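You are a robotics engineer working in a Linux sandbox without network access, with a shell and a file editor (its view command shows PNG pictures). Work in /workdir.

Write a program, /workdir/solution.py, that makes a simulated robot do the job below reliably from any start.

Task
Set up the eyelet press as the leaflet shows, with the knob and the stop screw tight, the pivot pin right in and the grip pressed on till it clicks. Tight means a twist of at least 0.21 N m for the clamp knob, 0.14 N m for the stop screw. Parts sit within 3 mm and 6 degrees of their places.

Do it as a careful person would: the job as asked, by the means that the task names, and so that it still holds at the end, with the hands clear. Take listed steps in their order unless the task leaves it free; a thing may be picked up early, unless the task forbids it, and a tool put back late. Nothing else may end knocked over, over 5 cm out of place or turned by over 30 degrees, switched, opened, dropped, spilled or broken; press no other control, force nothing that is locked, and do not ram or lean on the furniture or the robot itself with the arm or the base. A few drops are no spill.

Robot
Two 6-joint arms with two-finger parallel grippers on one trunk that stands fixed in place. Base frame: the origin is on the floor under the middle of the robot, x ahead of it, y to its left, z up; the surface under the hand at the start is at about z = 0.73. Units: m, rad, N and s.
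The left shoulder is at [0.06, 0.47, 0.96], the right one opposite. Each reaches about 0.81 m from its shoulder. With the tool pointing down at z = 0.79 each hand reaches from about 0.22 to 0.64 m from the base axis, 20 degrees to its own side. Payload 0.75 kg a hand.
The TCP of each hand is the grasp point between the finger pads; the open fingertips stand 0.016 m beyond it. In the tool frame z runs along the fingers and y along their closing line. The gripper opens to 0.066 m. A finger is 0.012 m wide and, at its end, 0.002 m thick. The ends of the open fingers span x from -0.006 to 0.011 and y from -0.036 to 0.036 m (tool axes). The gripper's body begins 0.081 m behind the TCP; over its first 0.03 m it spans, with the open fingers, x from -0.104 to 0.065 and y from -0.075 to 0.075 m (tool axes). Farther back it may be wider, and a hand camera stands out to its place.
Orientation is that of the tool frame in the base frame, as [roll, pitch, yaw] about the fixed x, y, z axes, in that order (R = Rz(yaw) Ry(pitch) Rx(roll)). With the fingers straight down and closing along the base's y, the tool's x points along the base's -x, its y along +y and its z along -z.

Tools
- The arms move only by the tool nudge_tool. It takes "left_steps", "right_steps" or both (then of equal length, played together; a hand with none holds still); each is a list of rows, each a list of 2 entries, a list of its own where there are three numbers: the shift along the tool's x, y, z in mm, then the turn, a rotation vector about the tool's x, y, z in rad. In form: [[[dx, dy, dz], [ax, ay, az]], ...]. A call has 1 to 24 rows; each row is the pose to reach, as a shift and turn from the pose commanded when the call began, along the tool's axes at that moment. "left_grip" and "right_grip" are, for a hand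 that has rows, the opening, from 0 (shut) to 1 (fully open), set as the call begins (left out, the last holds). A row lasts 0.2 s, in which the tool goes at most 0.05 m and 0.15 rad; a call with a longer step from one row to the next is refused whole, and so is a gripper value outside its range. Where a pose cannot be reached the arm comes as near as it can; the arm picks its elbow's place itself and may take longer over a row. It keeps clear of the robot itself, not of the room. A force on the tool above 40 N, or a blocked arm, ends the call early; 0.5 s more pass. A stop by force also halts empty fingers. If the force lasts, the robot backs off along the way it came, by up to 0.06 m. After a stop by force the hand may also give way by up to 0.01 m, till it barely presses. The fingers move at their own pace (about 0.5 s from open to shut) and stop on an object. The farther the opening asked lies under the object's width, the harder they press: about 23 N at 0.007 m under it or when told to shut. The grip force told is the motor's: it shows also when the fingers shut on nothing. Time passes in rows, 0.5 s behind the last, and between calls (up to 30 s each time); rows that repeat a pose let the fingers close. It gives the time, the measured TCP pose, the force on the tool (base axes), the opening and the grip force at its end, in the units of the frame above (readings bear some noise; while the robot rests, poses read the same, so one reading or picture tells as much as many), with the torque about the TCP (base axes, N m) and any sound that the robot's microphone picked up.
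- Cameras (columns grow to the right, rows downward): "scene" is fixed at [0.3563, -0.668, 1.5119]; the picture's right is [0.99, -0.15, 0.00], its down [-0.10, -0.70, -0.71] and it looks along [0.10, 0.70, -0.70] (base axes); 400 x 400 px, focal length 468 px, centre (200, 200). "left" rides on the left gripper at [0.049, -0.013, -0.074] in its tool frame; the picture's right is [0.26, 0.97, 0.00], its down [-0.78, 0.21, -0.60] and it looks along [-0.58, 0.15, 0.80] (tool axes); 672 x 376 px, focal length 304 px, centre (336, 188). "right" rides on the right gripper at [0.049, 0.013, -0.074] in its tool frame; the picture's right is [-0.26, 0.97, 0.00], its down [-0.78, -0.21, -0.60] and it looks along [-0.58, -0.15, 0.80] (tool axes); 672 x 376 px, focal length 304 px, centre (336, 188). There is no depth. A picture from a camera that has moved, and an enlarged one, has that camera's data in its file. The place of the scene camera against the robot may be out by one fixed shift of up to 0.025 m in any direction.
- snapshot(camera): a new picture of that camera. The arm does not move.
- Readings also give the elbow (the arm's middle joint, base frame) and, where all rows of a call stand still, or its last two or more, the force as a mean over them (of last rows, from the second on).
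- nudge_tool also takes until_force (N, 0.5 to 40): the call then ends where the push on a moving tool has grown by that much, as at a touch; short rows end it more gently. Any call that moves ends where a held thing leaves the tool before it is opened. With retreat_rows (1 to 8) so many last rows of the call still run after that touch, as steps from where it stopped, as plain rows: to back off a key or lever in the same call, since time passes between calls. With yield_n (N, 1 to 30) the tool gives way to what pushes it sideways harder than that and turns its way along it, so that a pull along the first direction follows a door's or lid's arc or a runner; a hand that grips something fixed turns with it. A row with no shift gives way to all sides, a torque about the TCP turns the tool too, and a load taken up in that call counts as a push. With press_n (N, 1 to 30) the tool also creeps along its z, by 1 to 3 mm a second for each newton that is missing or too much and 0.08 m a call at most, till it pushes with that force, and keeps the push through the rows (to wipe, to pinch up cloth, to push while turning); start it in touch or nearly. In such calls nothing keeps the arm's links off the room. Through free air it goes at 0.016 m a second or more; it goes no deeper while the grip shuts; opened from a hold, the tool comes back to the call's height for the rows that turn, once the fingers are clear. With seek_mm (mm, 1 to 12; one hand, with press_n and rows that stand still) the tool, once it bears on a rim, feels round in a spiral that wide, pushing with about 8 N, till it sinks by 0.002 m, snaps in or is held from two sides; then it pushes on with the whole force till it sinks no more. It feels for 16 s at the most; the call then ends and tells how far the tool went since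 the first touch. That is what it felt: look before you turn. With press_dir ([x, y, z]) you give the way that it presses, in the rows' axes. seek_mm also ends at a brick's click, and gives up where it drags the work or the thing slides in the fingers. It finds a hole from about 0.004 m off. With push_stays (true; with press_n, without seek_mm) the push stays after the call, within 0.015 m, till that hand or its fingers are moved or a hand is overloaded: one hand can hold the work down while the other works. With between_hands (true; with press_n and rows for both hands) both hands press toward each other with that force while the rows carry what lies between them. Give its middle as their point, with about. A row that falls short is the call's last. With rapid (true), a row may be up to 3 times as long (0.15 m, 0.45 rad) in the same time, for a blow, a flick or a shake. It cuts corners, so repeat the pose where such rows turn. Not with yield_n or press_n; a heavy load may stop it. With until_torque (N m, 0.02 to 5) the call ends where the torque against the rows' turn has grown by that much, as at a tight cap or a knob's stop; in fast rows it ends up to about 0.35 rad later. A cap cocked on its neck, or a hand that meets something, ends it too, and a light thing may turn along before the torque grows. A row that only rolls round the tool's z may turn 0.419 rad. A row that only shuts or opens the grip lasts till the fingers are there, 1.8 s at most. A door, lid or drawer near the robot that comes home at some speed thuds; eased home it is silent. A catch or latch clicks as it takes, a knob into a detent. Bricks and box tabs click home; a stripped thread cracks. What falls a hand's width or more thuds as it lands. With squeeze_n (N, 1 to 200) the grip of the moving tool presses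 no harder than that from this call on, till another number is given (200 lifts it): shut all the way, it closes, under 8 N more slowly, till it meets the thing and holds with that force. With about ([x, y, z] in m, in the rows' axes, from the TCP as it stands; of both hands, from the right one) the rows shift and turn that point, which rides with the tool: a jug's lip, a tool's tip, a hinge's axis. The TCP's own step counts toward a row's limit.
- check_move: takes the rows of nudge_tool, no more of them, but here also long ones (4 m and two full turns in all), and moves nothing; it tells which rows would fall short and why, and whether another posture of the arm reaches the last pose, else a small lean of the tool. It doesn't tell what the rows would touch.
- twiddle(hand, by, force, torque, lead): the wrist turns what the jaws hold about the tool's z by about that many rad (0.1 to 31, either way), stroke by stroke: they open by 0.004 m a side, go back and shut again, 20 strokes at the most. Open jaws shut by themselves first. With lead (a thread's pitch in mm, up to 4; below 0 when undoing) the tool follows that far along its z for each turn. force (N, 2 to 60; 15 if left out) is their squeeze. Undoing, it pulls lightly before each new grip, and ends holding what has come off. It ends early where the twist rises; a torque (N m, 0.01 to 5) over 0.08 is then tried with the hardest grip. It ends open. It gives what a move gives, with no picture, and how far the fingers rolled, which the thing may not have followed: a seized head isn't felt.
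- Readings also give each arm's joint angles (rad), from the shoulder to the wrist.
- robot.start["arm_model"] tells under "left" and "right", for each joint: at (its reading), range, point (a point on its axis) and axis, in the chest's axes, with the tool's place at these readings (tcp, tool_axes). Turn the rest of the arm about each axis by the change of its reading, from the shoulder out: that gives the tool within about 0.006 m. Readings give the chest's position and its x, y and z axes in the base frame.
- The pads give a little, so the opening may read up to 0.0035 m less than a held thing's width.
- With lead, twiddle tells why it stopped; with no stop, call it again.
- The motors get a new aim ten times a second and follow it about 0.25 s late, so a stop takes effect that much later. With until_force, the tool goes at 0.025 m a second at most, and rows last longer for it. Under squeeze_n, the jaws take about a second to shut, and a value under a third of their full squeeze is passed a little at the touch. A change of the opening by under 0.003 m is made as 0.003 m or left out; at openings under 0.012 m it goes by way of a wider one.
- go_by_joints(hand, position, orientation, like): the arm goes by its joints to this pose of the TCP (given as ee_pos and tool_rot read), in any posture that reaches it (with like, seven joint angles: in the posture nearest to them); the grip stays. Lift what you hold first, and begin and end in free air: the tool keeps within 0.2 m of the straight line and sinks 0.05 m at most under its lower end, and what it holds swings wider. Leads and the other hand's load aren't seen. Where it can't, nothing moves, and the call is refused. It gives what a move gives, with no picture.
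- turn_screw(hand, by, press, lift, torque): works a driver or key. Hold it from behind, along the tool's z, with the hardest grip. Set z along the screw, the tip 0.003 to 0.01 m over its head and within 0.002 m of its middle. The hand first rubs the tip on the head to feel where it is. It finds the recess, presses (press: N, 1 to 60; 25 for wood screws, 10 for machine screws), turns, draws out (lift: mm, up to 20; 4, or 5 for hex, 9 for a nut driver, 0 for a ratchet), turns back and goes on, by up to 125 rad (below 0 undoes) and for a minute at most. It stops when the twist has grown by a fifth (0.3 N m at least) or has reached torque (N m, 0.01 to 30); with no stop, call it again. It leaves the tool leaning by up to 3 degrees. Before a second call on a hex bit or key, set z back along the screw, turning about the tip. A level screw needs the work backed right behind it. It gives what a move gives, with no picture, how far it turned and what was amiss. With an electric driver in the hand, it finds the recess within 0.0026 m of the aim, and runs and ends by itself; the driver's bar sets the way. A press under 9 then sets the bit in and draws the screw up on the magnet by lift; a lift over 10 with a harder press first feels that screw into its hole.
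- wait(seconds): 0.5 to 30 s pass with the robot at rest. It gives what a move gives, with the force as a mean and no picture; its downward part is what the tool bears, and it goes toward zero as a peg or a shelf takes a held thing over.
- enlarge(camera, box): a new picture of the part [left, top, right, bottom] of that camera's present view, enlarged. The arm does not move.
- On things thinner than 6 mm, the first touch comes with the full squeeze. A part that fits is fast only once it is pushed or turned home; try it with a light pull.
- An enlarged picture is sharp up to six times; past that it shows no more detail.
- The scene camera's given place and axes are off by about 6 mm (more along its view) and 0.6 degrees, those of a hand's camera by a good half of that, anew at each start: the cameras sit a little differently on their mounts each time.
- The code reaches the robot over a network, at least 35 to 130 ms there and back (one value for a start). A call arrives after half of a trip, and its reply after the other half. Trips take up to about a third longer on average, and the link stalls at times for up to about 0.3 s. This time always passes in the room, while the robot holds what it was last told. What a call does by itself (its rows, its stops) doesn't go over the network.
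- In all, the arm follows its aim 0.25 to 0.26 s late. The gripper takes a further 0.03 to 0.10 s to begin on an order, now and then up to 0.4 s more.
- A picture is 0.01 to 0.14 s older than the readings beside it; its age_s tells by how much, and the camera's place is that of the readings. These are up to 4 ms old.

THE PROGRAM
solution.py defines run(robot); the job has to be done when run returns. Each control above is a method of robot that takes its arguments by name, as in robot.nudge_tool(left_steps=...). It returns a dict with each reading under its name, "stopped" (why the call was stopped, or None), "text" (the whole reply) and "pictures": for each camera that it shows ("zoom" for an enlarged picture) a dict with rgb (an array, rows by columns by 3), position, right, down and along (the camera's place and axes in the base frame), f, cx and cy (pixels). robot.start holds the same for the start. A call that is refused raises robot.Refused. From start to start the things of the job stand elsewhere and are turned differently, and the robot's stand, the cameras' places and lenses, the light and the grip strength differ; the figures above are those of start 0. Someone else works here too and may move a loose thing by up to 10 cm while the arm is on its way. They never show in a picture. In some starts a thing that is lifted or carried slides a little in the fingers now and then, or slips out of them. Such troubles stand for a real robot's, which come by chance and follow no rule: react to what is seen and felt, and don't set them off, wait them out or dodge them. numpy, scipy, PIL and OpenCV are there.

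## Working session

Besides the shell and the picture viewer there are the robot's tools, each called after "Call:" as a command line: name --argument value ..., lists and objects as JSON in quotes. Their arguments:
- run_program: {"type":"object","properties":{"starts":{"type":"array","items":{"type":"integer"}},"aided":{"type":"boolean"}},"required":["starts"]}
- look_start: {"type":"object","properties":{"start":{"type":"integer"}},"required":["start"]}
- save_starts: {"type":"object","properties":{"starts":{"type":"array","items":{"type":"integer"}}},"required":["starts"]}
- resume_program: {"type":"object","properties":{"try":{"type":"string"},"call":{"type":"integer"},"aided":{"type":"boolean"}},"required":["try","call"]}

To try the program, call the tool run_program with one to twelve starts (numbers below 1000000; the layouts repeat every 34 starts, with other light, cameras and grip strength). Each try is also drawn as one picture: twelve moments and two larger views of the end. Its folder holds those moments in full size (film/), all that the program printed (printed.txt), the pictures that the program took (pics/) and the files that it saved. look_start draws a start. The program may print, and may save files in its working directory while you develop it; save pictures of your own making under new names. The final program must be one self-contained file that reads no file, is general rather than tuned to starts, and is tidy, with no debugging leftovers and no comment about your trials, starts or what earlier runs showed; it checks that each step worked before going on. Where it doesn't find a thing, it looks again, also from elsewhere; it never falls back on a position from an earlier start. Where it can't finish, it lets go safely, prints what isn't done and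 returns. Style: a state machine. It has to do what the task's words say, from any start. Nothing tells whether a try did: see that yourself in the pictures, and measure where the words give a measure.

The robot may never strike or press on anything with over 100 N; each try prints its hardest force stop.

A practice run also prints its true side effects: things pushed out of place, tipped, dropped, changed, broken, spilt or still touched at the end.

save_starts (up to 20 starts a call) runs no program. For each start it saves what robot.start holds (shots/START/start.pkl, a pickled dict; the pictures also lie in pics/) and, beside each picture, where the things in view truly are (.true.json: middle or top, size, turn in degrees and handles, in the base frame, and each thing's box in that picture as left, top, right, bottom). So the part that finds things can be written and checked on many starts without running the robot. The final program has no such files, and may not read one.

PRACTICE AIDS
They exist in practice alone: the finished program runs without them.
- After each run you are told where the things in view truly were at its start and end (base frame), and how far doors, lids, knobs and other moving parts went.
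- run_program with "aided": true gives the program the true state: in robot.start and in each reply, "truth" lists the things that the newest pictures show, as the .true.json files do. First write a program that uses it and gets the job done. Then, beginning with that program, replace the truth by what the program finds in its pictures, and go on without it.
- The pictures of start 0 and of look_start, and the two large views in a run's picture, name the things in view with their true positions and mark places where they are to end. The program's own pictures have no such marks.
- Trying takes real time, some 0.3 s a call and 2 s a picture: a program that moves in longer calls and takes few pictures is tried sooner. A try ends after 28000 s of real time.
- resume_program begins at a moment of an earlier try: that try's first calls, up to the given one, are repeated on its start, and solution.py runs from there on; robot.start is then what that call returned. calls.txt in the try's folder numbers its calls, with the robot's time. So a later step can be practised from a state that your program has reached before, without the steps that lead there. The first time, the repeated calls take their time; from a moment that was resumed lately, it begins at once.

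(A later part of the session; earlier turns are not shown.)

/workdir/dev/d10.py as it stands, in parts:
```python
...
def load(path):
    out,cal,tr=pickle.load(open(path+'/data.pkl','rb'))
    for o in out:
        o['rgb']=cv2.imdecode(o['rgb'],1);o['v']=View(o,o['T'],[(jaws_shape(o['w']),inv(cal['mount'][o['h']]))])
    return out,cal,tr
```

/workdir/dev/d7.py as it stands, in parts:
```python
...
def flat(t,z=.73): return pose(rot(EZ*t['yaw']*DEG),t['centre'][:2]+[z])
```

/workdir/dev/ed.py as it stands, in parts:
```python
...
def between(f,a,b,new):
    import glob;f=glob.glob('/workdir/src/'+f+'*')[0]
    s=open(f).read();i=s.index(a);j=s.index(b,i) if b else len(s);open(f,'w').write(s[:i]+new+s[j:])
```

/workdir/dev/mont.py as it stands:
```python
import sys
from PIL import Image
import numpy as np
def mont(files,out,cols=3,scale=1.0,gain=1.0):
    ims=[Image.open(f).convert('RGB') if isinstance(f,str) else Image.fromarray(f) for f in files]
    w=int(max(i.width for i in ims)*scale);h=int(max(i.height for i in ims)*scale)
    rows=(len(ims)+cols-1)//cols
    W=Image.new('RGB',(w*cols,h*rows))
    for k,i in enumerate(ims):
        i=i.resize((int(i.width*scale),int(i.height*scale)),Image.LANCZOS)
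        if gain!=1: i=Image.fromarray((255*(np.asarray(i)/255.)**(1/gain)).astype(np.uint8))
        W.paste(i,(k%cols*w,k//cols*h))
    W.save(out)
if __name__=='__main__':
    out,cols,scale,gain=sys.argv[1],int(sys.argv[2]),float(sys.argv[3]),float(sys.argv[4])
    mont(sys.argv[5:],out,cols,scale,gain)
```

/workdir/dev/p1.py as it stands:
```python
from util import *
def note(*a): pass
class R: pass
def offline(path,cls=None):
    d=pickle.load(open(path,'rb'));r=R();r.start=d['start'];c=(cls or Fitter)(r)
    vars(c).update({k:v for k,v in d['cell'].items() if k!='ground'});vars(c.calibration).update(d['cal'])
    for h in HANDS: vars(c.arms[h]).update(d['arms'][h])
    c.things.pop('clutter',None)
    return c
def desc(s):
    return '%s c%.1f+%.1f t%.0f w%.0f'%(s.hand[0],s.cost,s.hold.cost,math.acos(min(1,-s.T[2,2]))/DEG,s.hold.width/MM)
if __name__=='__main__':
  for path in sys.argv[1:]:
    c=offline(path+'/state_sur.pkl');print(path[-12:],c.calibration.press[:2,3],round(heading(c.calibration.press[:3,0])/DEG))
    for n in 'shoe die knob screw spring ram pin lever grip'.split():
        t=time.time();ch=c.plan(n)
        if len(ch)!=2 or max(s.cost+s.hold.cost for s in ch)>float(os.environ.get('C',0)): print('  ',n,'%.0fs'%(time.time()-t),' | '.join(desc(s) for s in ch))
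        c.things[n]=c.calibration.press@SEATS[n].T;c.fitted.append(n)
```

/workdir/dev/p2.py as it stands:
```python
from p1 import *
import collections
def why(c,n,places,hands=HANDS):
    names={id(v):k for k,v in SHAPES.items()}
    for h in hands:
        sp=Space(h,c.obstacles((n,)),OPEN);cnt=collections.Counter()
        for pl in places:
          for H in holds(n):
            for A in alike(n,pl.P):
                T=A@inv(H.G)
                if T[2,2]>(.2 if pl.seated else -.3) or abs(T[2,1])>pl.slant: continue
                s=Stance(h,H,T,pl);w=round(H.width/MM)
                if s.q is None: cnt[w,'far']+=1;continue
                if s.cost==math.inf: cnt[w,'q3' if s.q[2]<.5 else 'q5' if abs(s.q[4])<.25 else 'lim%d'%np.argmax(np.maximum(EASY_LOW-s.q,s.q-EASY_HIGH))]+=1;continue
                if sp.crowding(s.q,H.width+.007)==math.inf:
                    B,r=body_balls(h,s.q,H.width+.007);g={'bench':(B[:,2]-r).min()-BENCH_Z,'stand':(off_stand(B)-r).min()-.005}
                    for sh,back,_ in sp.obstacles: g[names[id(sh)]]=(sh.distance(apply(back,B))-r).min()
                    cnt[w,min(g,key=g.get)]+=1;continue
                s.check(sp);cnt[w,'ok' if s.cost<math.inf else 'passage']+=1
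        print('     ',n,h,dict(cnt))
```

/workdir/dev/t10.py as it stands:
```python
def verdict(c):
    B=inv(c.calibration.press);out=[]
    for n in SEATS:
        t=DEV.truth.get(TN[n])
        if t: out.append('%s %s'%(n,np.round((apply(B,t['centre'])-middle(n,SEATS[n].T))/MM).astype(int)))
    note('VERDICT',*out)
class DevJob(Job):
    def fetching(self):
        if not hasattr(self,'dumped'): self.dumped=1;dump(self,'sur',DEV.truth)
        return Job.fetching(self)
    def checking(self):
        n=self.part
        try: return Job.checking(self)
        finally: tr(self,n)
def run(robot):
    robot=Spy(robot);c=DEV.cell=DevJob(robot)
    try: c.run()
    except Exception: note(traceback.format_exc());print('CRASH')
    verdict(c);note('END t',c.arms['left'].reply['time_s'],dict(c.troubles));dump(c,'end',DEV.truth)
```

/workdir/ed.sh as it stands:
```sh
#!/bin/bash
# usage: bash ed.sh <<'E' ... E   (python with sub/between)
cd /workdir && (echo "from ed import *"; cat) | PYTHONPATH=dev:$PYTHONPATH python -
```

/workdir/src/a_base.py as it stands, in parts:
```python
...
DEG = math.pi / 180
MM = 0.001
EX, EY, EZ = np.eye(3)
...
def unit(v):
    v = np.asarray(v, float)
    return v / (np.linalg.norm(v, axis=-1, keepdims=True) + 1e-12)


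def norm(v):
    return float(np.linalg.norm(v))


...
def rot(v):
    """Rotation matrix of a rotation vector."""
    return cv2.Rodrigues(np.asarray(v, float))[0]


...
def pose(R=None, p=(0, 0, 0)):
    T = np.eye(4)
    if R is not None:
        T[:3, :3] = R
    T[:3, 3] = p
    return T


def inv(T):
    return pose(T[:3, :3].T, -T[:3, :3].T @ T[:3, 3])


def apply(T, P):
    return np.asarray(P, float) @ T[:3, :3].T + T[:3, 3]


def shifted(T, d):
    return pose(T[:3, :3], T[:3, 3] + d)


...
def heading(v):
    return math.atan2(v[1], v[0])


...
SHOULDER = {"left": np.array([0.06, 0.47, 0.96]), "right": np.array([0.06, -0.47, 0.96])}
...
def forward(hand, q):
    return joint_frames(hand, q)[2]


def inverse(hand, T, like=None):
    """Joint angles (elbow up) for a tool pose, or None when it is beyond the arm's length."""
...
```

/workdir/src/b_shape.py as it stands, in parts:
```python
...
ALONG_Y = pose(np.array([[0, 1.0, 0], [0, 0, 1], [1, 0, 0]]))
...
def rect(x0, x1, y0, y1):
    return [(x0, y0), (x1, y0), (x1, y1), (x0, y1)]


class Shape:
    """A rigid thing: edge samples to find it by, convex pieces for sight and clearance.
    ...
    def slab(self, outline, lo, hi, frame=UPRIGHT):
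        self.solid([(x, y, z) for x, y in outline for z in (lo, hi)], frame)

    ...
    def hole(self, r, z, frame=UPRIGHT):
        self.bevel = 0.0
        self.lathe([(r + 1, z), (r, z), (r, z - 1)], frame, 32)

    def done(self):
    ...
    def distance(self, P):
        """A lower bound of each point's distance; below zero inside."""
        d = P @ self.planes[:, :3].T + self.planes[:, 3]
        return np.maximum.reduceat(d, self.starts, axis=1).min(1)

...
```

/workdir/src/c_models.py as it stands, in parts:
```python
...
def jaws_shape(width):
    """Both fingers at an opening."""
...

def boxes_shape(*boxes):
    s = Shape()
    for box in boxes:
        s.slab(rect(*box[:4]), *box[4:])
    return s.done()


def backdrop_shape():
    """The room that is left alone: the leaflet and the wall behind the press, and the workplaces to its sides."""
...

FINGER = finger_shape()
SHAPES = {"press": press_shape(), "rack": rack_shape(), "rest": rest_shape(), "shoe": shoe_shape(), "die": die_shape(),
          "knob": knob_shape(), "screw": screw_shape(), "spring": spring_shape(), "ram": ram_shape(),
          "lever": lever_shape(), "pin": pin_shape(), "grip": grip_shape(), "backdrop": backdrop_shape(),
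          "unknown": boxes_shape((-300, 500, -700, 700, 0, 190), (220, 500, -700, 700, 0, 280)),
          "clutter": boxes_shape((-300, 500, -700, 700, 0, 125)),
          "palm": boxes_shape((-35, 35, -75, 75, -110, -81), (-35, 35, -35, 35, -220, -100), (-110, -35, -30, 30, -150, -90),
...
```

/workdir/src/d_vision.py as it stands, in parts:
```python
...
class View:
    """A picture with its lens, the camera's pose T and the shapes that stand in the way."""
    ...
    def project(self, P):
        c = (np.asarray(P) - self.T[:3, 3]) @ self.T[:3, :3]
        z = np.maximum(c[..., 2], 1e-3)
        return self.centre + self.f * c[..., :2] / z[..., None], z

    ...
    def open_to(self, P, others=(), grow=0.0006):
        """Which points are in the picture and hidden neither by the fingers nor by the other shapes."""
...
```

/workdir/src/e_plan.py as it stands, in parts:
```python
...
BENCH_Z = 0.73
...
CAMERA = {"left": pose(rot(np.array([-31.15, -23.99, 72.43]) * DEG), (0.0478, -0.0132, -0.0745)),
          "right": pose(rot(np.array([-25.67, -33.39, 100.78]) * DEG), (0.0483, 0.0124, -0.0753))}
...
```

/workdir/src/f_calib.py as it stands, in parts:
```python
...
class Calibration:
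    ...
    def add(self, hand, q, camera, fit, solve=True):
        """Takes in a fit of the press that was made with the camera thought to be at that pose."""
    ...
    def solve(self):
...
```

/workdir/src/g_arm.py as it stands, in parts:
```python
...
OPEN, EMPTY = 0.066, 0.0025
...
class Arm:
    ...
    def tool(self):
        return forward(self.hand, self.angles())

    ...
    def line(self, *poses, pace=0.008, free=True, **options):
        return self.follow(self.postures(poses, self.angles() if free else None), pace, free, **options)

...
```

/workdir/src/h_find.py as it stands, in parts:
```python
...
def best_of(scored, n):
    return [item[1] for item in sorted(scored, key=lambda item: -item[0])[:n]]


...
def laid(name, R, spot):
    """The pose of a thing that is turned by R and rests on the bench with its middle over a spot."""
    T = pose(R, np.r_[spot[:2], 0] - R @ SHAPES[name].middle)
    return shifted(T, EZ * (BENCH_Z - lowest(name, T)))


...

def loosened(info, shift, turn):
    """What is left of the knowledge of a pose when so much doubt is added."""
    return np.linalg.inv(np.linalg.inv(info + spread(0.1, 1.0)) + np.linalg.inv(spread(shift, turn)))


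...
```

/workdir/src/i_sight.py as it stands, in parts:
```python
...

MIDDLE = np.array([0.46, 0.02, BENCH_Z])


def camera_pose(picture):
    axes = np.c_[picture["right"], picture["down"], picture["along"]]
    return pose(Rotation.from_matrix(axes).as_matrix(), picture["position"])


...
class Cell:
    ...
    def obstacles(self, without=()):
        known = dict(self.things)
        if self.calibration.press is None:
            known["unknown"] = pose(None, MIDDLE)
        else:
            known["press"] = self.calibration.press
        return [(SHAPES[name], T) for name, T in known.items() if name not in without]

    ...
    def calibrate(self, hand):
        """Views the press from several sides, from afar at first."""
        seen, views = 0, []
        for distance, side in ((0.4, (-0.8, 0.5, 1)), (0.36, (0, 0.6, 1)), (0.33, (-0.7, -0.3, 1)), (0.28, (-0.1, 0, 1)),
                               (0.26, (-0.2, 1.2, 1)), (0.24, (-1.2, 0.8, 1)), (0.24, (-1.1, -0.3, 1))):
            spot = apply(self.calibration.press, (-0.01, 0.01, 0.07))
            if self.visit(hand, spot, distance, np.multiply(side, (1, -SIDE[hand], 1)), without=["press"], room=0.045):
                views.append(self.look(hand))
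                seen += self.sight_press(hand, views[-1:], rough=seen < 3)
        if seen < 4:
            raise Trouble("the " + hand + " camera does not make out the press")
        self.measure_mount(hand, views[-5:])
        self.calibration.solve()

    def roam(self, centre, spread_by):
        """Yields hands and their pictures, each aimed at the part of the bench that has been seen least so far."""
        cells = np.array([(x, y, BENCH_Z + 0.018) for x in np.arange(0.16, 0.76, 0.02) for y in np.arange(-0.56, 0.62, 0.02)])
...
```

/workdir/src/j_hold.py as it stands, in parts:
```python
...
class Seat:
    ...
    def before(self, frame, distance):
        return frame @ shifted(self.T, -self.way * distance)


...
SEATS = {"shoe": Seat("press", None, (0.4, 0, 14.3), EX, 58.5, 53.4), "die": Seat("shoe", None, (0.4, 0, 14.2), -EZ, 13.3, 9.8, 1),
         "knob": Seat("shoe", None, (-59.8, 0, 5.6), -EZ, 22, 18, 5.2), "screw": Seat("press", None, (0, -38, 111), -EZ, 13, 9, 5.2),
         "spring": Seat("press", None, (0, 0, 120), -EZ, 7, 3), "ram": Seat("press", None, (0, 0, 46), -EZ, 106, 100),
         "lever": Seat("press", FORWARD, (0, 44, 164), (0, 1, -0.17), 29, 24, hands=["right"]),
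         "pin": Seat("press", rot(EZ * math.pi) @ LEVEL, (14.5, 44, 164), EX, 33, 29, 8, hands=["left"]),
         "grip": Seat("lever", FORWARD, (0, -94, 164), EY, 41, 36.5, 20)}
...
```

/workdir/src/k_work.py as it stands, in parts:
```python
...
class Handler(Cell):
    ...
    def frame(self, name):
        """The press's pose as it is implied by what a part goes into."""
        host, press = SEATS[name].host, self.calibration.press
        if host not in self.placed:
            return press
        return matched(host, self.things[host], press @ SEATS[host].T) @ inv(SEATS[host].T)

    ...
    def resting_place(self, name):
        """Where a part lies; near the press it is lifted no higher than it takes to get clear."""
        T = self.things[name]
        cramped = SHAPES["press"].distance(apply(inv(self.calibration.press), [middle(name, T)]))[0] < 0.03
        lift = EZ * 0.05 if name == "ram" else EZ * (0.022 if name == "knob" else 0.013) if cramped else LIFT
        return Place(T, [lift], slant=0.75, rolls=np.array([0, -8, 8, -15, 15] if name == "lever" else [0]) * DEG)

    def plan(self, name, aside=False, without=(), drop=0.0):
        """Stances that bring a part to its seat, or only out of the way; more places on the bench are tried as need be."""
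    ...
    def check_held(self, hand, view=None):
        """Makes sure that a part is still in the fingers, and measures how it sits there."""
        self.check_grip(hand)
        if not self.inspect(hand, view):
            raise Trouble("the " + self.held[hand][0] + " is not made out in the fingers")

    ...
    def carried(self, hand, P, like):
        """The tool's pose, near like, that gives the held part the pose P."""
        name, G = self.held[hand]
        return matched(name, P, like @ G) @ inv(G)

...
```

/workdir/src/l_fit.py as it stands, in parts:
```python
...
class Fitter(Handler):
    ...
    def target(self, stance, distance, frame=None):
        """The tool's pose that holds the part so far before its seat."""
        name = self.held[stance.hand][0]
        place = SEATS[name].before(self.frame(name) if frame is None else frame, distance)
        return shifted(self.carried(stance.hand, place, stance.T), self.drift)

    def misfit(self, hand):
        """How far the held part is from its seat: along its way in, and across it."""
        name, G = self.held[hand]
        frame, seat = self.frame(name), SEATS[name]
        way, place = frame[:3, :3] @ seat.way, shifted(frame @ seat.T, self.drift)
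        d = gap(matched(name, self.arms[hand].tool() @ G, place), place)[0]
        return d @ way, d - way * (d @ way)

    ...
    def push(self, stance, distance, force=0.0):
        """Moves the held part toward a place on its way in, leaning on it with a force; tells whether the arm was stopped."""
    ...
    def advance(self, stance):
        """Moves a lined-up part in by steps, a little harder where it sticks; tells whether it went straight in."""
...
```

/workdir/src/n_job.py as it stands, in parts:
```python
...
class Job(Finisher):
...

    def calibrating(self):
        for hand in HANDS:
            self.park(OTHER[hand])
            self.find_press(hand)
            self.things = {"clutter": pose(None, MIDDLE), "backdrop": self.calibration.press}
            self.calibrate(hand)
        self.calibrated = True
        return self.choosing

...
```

View /workdir/pics/m1.png

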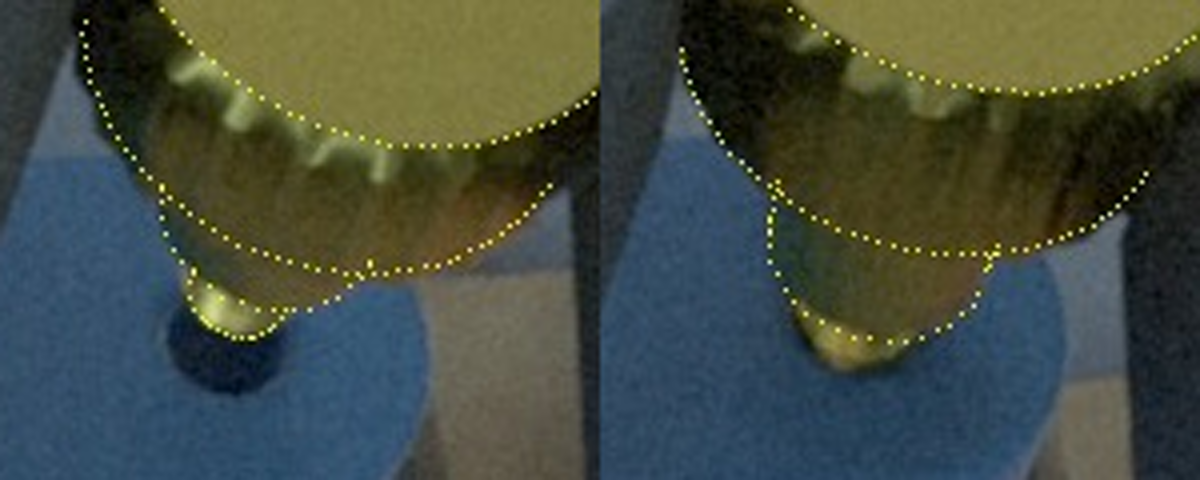

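```bash
cd /workdir && bash ed.sh <<'E'
sub('l_','''BLOCKED = 0.0028
''','''BLOCKED = 0.0028
# The least twist that counts as tight, the threads' pitch, and how far above its seat a thread catches.
TWISTS, PITCH, THREAD = {"knob": 0.21, "screw": 0.14}, 0.001, 0.0061
''')
sub('m_','''TWISTS = {"knob": 0.21, "screw": 0.14}
PITCH, THREAD = 0.001, 0.0061


''','')
between('l_','    def target(self','    def misfit','''    def target(self, stance, distance):
        """The tool's pose that holds the part so far before its seat.

        An arm that bears down on a rim skids away from its shoulder, so a part is lowered a little to the near side of its hole.
        """
        name = self.held[stance.hand][0]
        seat = SEATS[name]
        T = self.carried(stance.hand, seat.before(self.frame(name), distance), stance.T)
        skid = unit((T[:3, 3] - SHOULDER[stance.hand]) * (1, 1, 0)) * -seat.way[2] * 0.0008 * (distance > seat.rim - 0.0046)
        return shifted(T, self.drift - skid)

''')
sub('l_','''    def insert(self, stance):''','''    def catch(self, stance):
        """Stirs a screw in the mouth of its thread, and tells by a light pull whether it has caught."""
        arm, T = self.arms[stance.hand], self.target(stance, THREAD - 0.0018)
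        circle = [shifted(T, rot(EZ * angle * DEG) @ EX * 0.0006) for angle in range(0, 360, 45)]
        arm.line(*circle, T, free=False)
        self.push(stance, THREAD + 0.005)
        self.check_held(stance.hand)
        if self.misfit(stance.hand)[0] > THREAD + 0.002:
            return False
        self.push(stance, THREAD)
        return True

    def insert(self, stance):''')
sub('l_','if self.advance(stance):','if self.advance(stance) and (name not in TWISTS or self.catch(stance)):')
sub('n_','''                along, across = self.misfit(hand)
                self.things[name] = self.arms[hand].tool() @ self.held.pop(hand)[1]
                if name == self.part != "lever" and along < SEATS[name].entry + 0.003 and norm(across) < 0.004:
''','''                along, across = self.misfit(hand)
                self.things[name] = self.arms[hand].tool() @ self.held.pop(hand)[1]
                if name == self.part != "lever" and along < SEATS[name].entry + 0.02 and norm(across) < 0.015:
''')
sub('n_','''        self.unwanted.add(self.moving)
''','''        self.unwanted.add(self.moving)
        self.checked -= {SEATS[self.part].host} - self.secured
''')
E
cat > dev/p16.py <<'E'
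from p2 import *
c=offline('runs/027_start9/state_sur.pkl',Job);c.placed=set();c.booked={}
for n in 'shoe die knob'.split(): c.things[n]=c.calibration.press@SEATS[n].T;c.placed.add(n)
for yaw in range(0,360,45):
    c.things['screw']=laid('screw',rot(EZ*yaw*DEG)@rot(EY*70*DEG),np.array([.557,-.084,0]));ch=c.plan('screw');print(yaw,' | '.join(desc(s) for s in ch))
    if not ch: why(c,'screw',[c.resting_place('screw')])
E
python dev/p16.py | cut -c1-330; grep -n "secured" src/n_job.py
```

```text
0 
      screw left {(21, 'far'): 744, (21, 'lim1'): 22, (21, 'q5'): 16, (21, 'q3'): 10, (10, 'far'): 69, (10, 'lim1'): 9, (10, 'q5'): 5, (10, 'lim5'): 1, (10, 'q3'): 2}
      screw right {(21, 'lim1'): 33, (21, 'bench'): 16, (21, 'press'): 24, (21, 'far'): 530, (21, 'q3'): 12, (21, 'backdrop'): 139, (21, 'lim3'): 6, (21, 'q5'): 12, (21, 'lim5'): 20, (10, 'lim1'): 9, (10, 'bench'): 4, (10, 'press'): 11, (10, 'far'): 20, (10, 'backdrop'): 32, (10, 'lim3'): 2, (10, 'q5'): 6, (10, 'lim5'): 2}
45 
      screw left {(21, 'far'): 778, (21, 'q3'): 14, (10, 'far'): 86}
      screw right {(21, 'lim3'): 8, (21, 'bench'): 14, (21, 'backdrop'): 171, (21, 'press'): 27, (21, 'q5'): 8, (21, 'lim1'): 23, (21, 'q3'): 22, (21, 'lim5'): 12, (21, 'far'): 507, (10, 'lim3'): 2, (10, 'bench'): 8, (10, 'backdrop'): 46, (10, 'press'): 8, (10, 'q5'): 4, (10, 'lim1'): 10, (10, 'lim5'): 6, (10, 'far'): 2}
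90 
      screw left {(21, 'far'): 741, (21, 'q3'): 22, (21, 'lim1'): 29, (10, 'far'): 86}
      screw right {(21, 'backdrop'): 164, (21, 'lim1'): 40, (21, 'far'): 536, (21, 'q3'): 20, (21, 'lim3'): 8, (21, 'q5'): 8, (21, 'lim5'): 16, (10, 'bench'): 3, (10, 'lim1'): 8, (10, 'backdrop'): 37, (10, 'far'): 30, (10, 'lim3'): 3, (10, 'q5'): 3, (10, 'lim5'): 2}
135 
      screw left {(21, 'far'): 571, (21, 'q3'): 30, (21, 'lim1'): 104, (21, 'q5'): 68, (21, 'lim5'): 19, (10, 'far'): 86}
      screw right {(21, 'far'): 552, (21, 'lim1'): 44, (21, 'backdrop'): 135, (21, 'q5'): 14, (21, 'lim5'): 23, (21, 'press'): 8, (21, 'q3'): 16, (10, 'far'): 61, (10, 'lim1'): 8, (10, 'backdrop'): 12, (10, 'q3'): 3, (10, 'lim5'): 2}
180 
      screw left {(21, 'far'): 760, (21, 'q3'): 10, (21, 'lim1'): 22, (10, 'far'): 86}
      screw right {(21, 'far'): 400, (21, 'lim1'): 38, (21, 'backdrop'): 165, (21, 'q5'): 13, (21, 'press'): 110, (21, 'lim5'): 32, (21, 'bench'): 34, (10, 'far'): 86}
225 
      screw left {(21, 'far'): 772, (21, 'q3'): 18, (21, 'lim1'): 2, (10, 'far'): 83, (10, 'q3'): 3}
      screw right {(21, 'far'): 386, (21, 'q3'): 13, (21, 'lim1'): 13, (21, 'backdrop'): 237, (21, 'press'): 2, (21, 'q5'): 24, (21, 'lim5'): 57, (21, 'lim3'): 20, (21, 'bench'): 40, (10, 'far'): 86}
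270 
      screw left {(21, 'far'): 746, (21, 'lim1'): 17, (21, 'q5'): 18, (21, 'q3'): 11, (10, 'far'): 64, (10, 'q3'): 7, (10, 'lim1'): 6, (10, 'q5'): 7, (10, 'lim5'): 2}
      screw right {(21, 'far'): 400, (21, 'lim1'): 110, (21, 'press'): 3, (21, 'q3'): 24, (21, 'backdrop'): 211, (21, 'q5'): 16, (21, 'lim5'): 28, (10, 'far'): 79, (10, 'lim1'): 3, (10, 'q3'): 2, (10, 'press'): 2}
315 
      screw left {(21, 'lim1'): 30, (21, 'q5'): 24, (21, 'far'): 722, (21, 'q3'): 16, (10, 'lim1'): 18, (10, 'q5'): 4, (10, 'far'): 62, (10, 'q3'): 2}
      screw right {(21, 'far'): 569, (21, 'q3'): 15, (21, 'lim1'): 35, (21, 'press'): 16, (21, 'backdrop'): 118, (21, 'q5'): 14, (21, 'lim5'): 25, (10, 'far'): 52, (10, 'q3'): 2, (10, 'lim1'): 7, (10, 'press'): 8, (10, 'backdrop'): 14, (10, 'lim5'): 3}
19:        self.secured, self.checked, self.doubtful, self.unwanted = set(), set(), set(), set()
140:        self.secured = self.secured | {self.part} if arm.clicked() and self.part == "grip" else self.secured - {self.part}
148:            if LOCKS.get(name) in self.placed or name in self.secured - {"shoe", "pin"}:
155:        if name not in self.secured:
161:            self.secured.discard(name)
167:            self.secured.discard("shoe")
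180:        self.secured |= {self.part, SEATS[self.part].host}
187:        self.secured.add(self.part)
204:        self.checked -= {SEATS[self.part].host} - self.secured
```

```bash
cd /workdir && cat > dev/p15.py <<'E'
from p2 import *
import glob
seen=set()
for f in sorted(glob.glob('runs/*/state_*.pkl'))[::-1]:
    s=int(f.split('start')[1].split('/')[0].split('_')[0])
    if s in seen: continue
    try: d=pickle.load(open(f,'rb'));P=d['cal']['press'];t=d['extra']['eyelet press leaflet']
    except Exception as e: continue
    seen.add(s);print(s,apply(inv(P),t['centre'])/MM,t['yaw']+90-round(heading(P[:3,0])/DEG),t['tilt'],t['size'])
print({k:v['size'] for k,v in d['extra'].items() if k in('stop screw','clamp knob','eyelet die')})
E
python dev/p15.py
```

```text
2 [291.23 143.92 132.78] 10.0 0 [0.42, 0.193, 0.265]
13 [181.69 -34.06 132.88] -5.0 0 [0.42, 0.193, 0.265]
8 [289.34   6.76 132.79] -7.0 0 [0.42, 0.193, 0.265]
17 [285.37 -12.23 132.81] -9.0 0 [0.42, 0.193, 0.265]
11 [257.83 -43.46 132.86] 3.0 0 [0.42, 0.193, 0.265]
6 [270.42 -73.64 132.96] 0.0 0 [0.42, 0.193, 0.265]
4 [294.47   1.45 133.02] -1.0 0 [0.42, 0.193, 0.265]
9 [282.85  76.6  133.01] -1.0 0 [0.42, 0.193, 0.265]
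0 [262.07 103.85 133.05] -1.0 0 [0.42, 0.193, 0.265]
16 [306.96  44.73 133.56] -4.0 0 [0.42, 0.193, 0.265]
7 [255.41  64.45 132.92] 1.0 0 [0.42, 0.193, 0.265]
5 [273.93 -29.19 132.84] 2.0 0 [0.42, 0.193, 0.265]
19 [312.12 -23.8  132.51] 2.0 0 [0.42, 0.193, 0.265]
15 [ 291.81 -103.91  132.86] 2.0 0 [0.42, 0.193, 0.265]
12 [286.3  110.5  132.74] 0.0 0 [0.42, 0.193, 0.265]
{'eyelet die': [0.022, 0.022, 0.024], 'clamp knob': [0.028, 0.028, 0.039], 'stop screw': [0.022, 0.022, 0.033]}
```

```bash
cd /workdir && rm -f pics/m*.png; python dev/mont.py pics/m1.png 3 0.62 1 $(for r in 031_start13 030_start8 029_start6; do ls runs/$r/dbg/*search* | head -2;  ls runs/$r/dbg/*survey* | head -1; done); python dev/mont.py pics/m2.png 4 0.75 1.4 $(for s in 13 1 3 10 14 18 8 6; do echo shots/$s/pics/000_scene.png; done)
```

```text
(no output)
```

View /workdir/pics/m1.png

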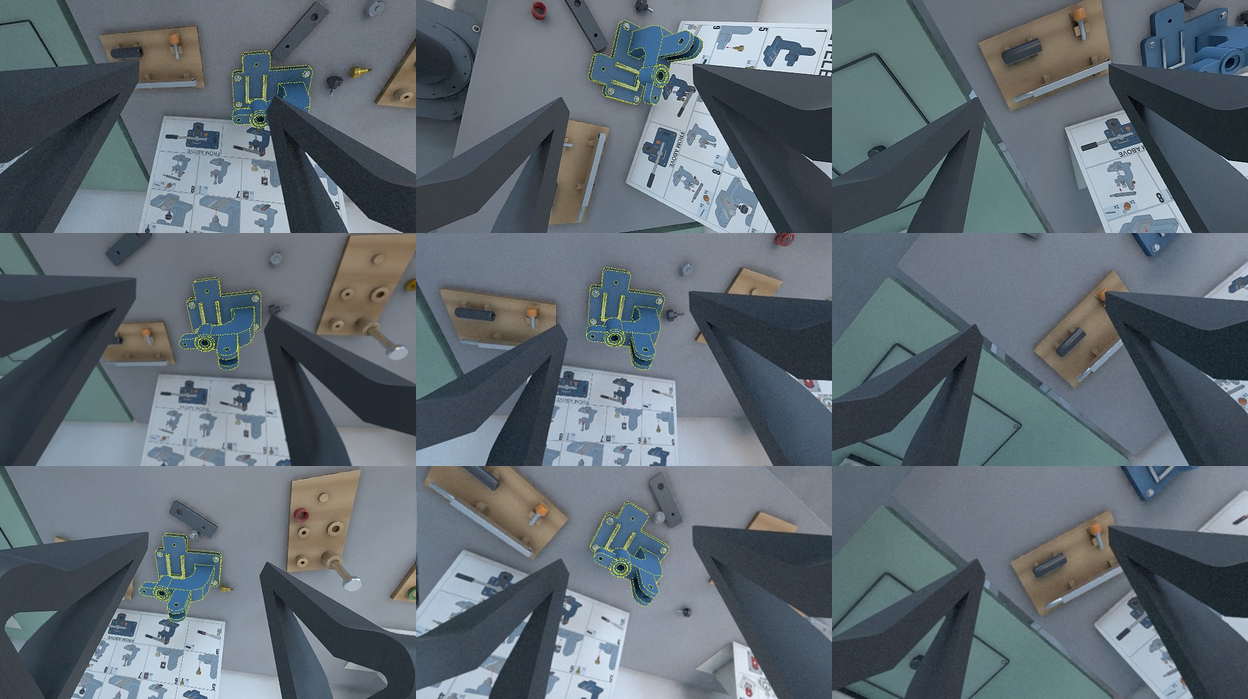

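View /workdir/pics/m2.png

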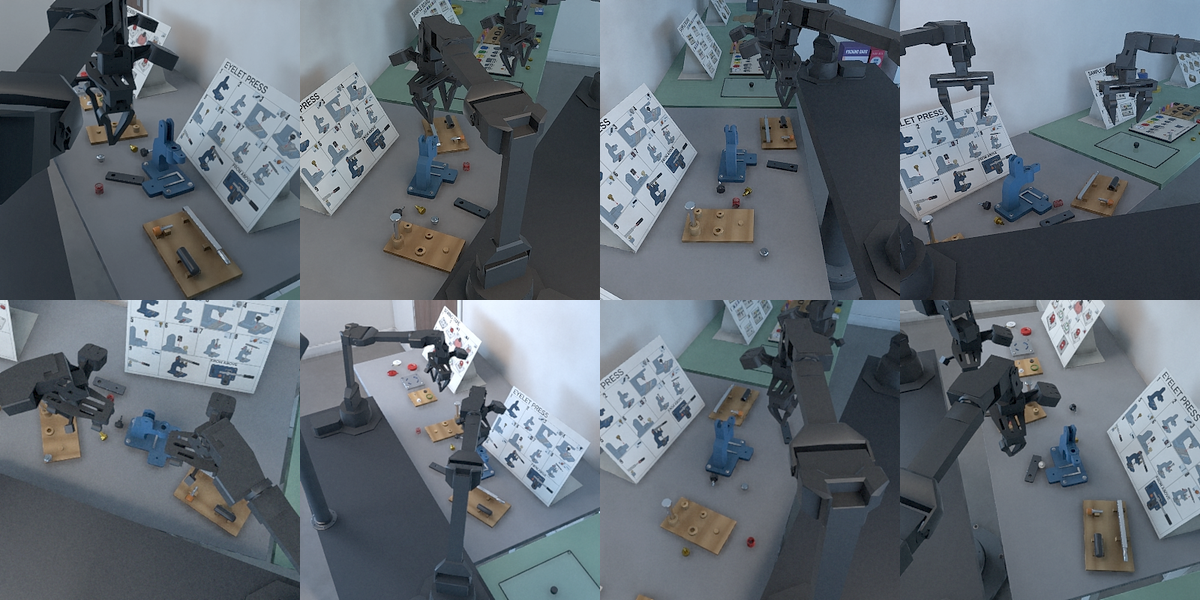

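```bash
cd /workdir && grep -n "def \|^class " src/d_vision.py && grep -n "backdrop" src/*.py | cut -c1-170 && sed -n '/def open_to/,/^$/p' src/d_vision.py
```

```text
5:def compass(n):
9:class View:
12:    def __init__(self, picture, T, screens=()):
20:    def moved(self, T, screens):
25:    def crop(self, point, radius, density):
36:    def cover(self, items, grow=0):
45:    def fingers(self, grow=4):
48:    def project(self, P):
53:    def rays(self, uv):
57:    def on_level(self, uv, z):
61:    def inside(self, uv, margin=3):
64:    def open_to(self, P, others=(), grow=0.0006):
75:    def samples(self, shape, T, others=(), most=700):
90:    def normals(self, P, D):
95:    def peaks(self, uv, n, reach):
113:    def maps(self):
118:            def product(a, b):
130:    def response(self, blur):
137:    def match(self, shape, T, blur):
144:    def slide(self, shape, T, reach, others=(), blur=1.5, most=300):
159:def spread(shift, turn, R=None):
166:def levered(T, point):
173:def pinned(info, T, point):
178:def nudged(T, x):
182:class Fit:
185:    def __init__(self, T, info=None, support=0.0, count=0, matches=()):
189:    def doubt(self, point, turn):
195:def fit_edges(shape, T, views, prior, others=(), widths=(6, 4, 2.5, 1.5, 1.0), anchor=None, most=700):
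src/c_models.py:220:def backdrop_shape():
src/c_models.py:233:          "lever": lever_shape(), "pin": pin_shape(), "grip": grip_shape(), "backdrop": backdrop_shape(),
src/i_sight.py:98:        solid = self.obstacles(tuple(without) + ("unknown", "clutter", "backdrop"))
src/i_sight.py:252:        centre, low, others = middle(name, fit.T), lowest(name, fit.T), self.obstacles((name, "clutter", "backdrop"))
src/i_sight.py:257:        beyond = SHAPES["backdrop"].distance(apply(inv(self.calibration.press), [centre]))[0] < 0
src/n_job.py:40:            self.things = {"clutter": pose(None, MIDDLE), "backdrop": self.calibration.press}
    def open_to(self, P, others=(), grow=0.0006):
        """Which points are in the picture and hidden neither by the fingers nor by the other shapes."""
        free = self.inside(self.project(P)[0])
        for shape, T in [(s, self.T @ C) for s, C in self.screens] + list(others):
            back = inv(T)
            Q, eye = apply(back, P), apply(back, self.T[:3, 3])
            near = free & (np.linalg.norm(np.cross(unit(Q - eye), shape.middle - eye), axis=1) < shape.radius + grow)
            if near.any():
                free[near] = ~shape.hides(Q[near], eye, grow)
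        return free
```

```bash
cd /workdir && bash ed.sh <<'E'
between('c_','def boxes_shape','FINGER = ','''def boxes_shape(*boxes, slopes=()):
    """Room to keep out of: boxes, and wedges (x, y0, y1) that lean back from a line on the bench as a leaflet does."""
    s = Shape()
    for box in boxes:
        s.slab(rect(*box[:4]), *box[4:])
    for x, *span in slopes:
        s.slab([(0, x), (275, x + 195), (275, x + 300), (0, x + 300)], *span, ALONG_Y)
    return s.done()


''')
sub('c_',''' "backdrop": backdrop_shape(),
''','''
          "leaflet": boxes_shape(slopes=[(-3, -235, 235)]),
          "backdrop": boxes_shape((380, 600, -1200, 1200, 0, 1000), (-320, 300, 500, 1200, 0, 70), (-320, 300, -1200, -440, 0, 70),
                                  slopes=[(130, 330, 1200), (130, -1200, -330), (215, -330, 330)]),
''')
sub('c_','''"clutter": boxes_shape((-300, 500, -700, 700, 0, 125)),''','''"clutter": boxes_shape((-450, 500, -700, 700, 0, 125), slopes=[(70, -700, 700)]),''')
sub('n_','''self.things = {"clutter": pose(None, MIDDLE), "backdrop": self.calibration.press}
            self.calibrate(hand)
''','''self.things = dict.fromkeys(("clutter", "backdrop"), self.calibration.press)
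            views += self.calibrate(hand)
        self.things["leaflet"] = leaflet_pose(views, self.calibration.press)
''')
sub('n_','''    def calibrating(self):
''','''    def calibrating(self):
        views = []
''')
sub('i_','''        """Views the press from several sides, from afar at first."""''','''        """Views the press from several sides, from afar at first; gives the pictures."""''')
sub('i_','''        self.calibration.solve()

''','''        self.calibration.solve()
        return views

''')
sub('h_','''def loosened(''','''def leaflet_pose(views, press):
    """Where the leaflet stands: its foot is the longest straight step from the bench to something paler behind the press."""
    x, y = np.meshgrid(np.arange(0.05, 0.28, 0.002), np.arange(-0.4, 0.4, 0.01), indexing="ij")
    P, total, seen = apply(press, np.c_[x.ravel(), y.ravel(), np.zeros(x.size)]), np.zeros(x.shape), np.zeros(x.shape)
    for view in views:
        free, level = view.open_to(P, [(SHAPES["press"], press)], 0.003), np.full(len(P), np.nan)
        u, v = np.rint(view.project(P[free])[0]).astype(int).T
        level[free] = np.log(view.rgb[v, u, 2] + 6.0)
        step = level.reshape(x.shape)[4:] - level.reshape(x.shape)[:-4]
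        total[2:-2] += np.nan_to_num(np.clip(step, -0.25, 0.25))
        seen[2:-2] += np.isfinite(step)
    steps, options = total / (seen + 0.3), []
    for yaw in np.arange(-20, 21) * DEG:
        rows = np.clip(np.arange(len(x))[:, None] - np.rint(y * math.tan(yaw) / 0.002).astype(int), 0, len(x) - 1)
        score = cv2.blur(np.take_along_axis(steps, rows, 0), (43, 1), borderType=cv2.BORDER_CONSTANT) - 0.3 * x - 0.005 * np.abs(y)
        k = score.argmax()
        options.append((score.flat[k], pose(rot(EZ * yaw), (x.flat[k], y.flat[k], 0))))
    note("leaflet", max(o[0] for o in options), best_of(options, 1)[0][:3, 3] / MM, heading(best_of(options, 1)[0][:3, 0]) / DEG)
    return press @ best_of(options, 1)[0]


def loosened(''')
sub('i_','''self.obstacles((name, "clutter", "backdrop"))''','''self.obstacles((name,) + ZONES)''')
sub('i_','''self.obstacles(tuple(without) + ("unknown", "clutter", "backdrop"))''','''self.obstacles(tuple(without) + ZONES)''')
sub('i_','''SHAPES["backdrop"].distance(apply(inv(self.calibration.press), [centre]))[0] < 0''','''any(SHAPES[zone].distance(apply(inv(self.things[zone]), [centre]))[0] < 0 for zone in ("backdrop", "leaflet"))''')
sub('i_','''MIDDLE = np.array([0.46, 0.02, BENCH_Z])
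''','''MIDDLE = np.array([0.46, 0.02, BENCH_Z])
ZONES = ("unknown", "clutter", "backdrop", "leaflet")
''')
E
cat > dev/v16.py <<'E'
from p1 import *
import glob,json
from PIL import Image
import util
for d in sys.argv[1:]:
    d='runs/'+d;D=pickle.load(open(d+'/state_sur.pkl','rb'));c=offline(d+'/state_sur.pkl',Job);views=[]
    fs=[f for f in sorted(glob.glob(d+'/pics/*.json')) if ('left' in f or 'right' in f) and '/000_' not in f][:16]
    for k,f in enumerate(fs):
        if k%8==0: continue
        p=json.load(open(f));h='left' if 'left' in f else 'right';p['rgb']=np.array(Image.open(f[:-4]+'png').convert('RGB'))
        q=inverse(h,camera_pose(p)@inv(CAMERA[h]));m=c.calibration.mount[h]
        views.append(View(p,forward(h,q+c.calibration.offset[h])@m,[(jaws_shape(OPEN),inv(m))]))
    out=[];leaflet_pose.__globals__['note']=lambda *a:out.append(a)
    t0=time.time();leaflet_pose(views,c.calibration.press);t=D['extra']['eyelet press leaflet'];P=c.calibration.press
    yaw=(t['yaw']+90)*DEG-heading(P[:3,0]);print(d[5:],'%.2f'%out[0][1],out[0][2][:2],round(out[0][3]),'true',(apply(inv(P),t['centre'])-rot(EZ*yaw)@EX*.0965)[:2]/MM,round(yaw/DEG),'%.1fs'%(time.time()-t0))
E
python dev/v16.py 031_start13 030_start{2,8,11,17} 029_start{4,6} 027_start{0,9}
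```

```text
031_start13 0.21 [ 96. -30.] -6 true [ 85.62 -24.96] -5 0.2s
030_start2 0.16 [220. 130.] 9 true [196.29 127.14] 10 0.2s
030_start8 0.18 [204.  20.] -7 true [193.62  18.98] -7 0.2s
030_start11 0.18 [166. -60.] 1 true [161.43 -47.67] 3 0.2s
030_start17 0.17 [194.  10.] -9 true [190.01   2.53] -9 0.2s
029_start4 0.18 [198. -10.] 0 true [197.98   2.9 ] -1 0.2s
029_start6 0.18 [184. -80.] 0 true [173.93 -73.84] 0 0.2s
027_start0 0.19 [162. 110.] -1 true [165.58 105.1 ] -1 0.2s
027_start9 0.18 [190.  80.] -1 true [186.36  78.11] -1 0.2s
```

```bash
cd /workdir && wc -l src/*.py dev/hooks.py dev/t10.py && cat mk.sh && cat ed.sh
```

```text
   148 src/a_base.py
   120 src/b_shape.py
   233 src/c_models.py
   228 src/d_vision.py
   169 src/e_plan.py
    88 src/f_calib.py
   167 src/g_arm.py
   200 src/h_find.py
   391 src/i_sight.py
   219 src/j_hold.py
   235 src/k_work.py
   135 src/l_fit.py
   111 src/m_secure.py
   221 src/n_job.py
    56 dev/hooks.py
    19 dev/t10.py
  2740 total
#!/bin/bash
cd /workdir && cat src/*.py dev/hooks.py dev/$1.py > solution.py && python -m py_compile solution.py && python -m pyflakes solution.py 2>/dev/null | grep -v "imported but" | head
#!/bin/bash
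# usage: bash ed.sh <<'E' ... E   (python with sub/between)
cd /workdir && (echo "from ed import *"; cat) | PYTHONPATH=dev:$PYTHONPATH python -
```

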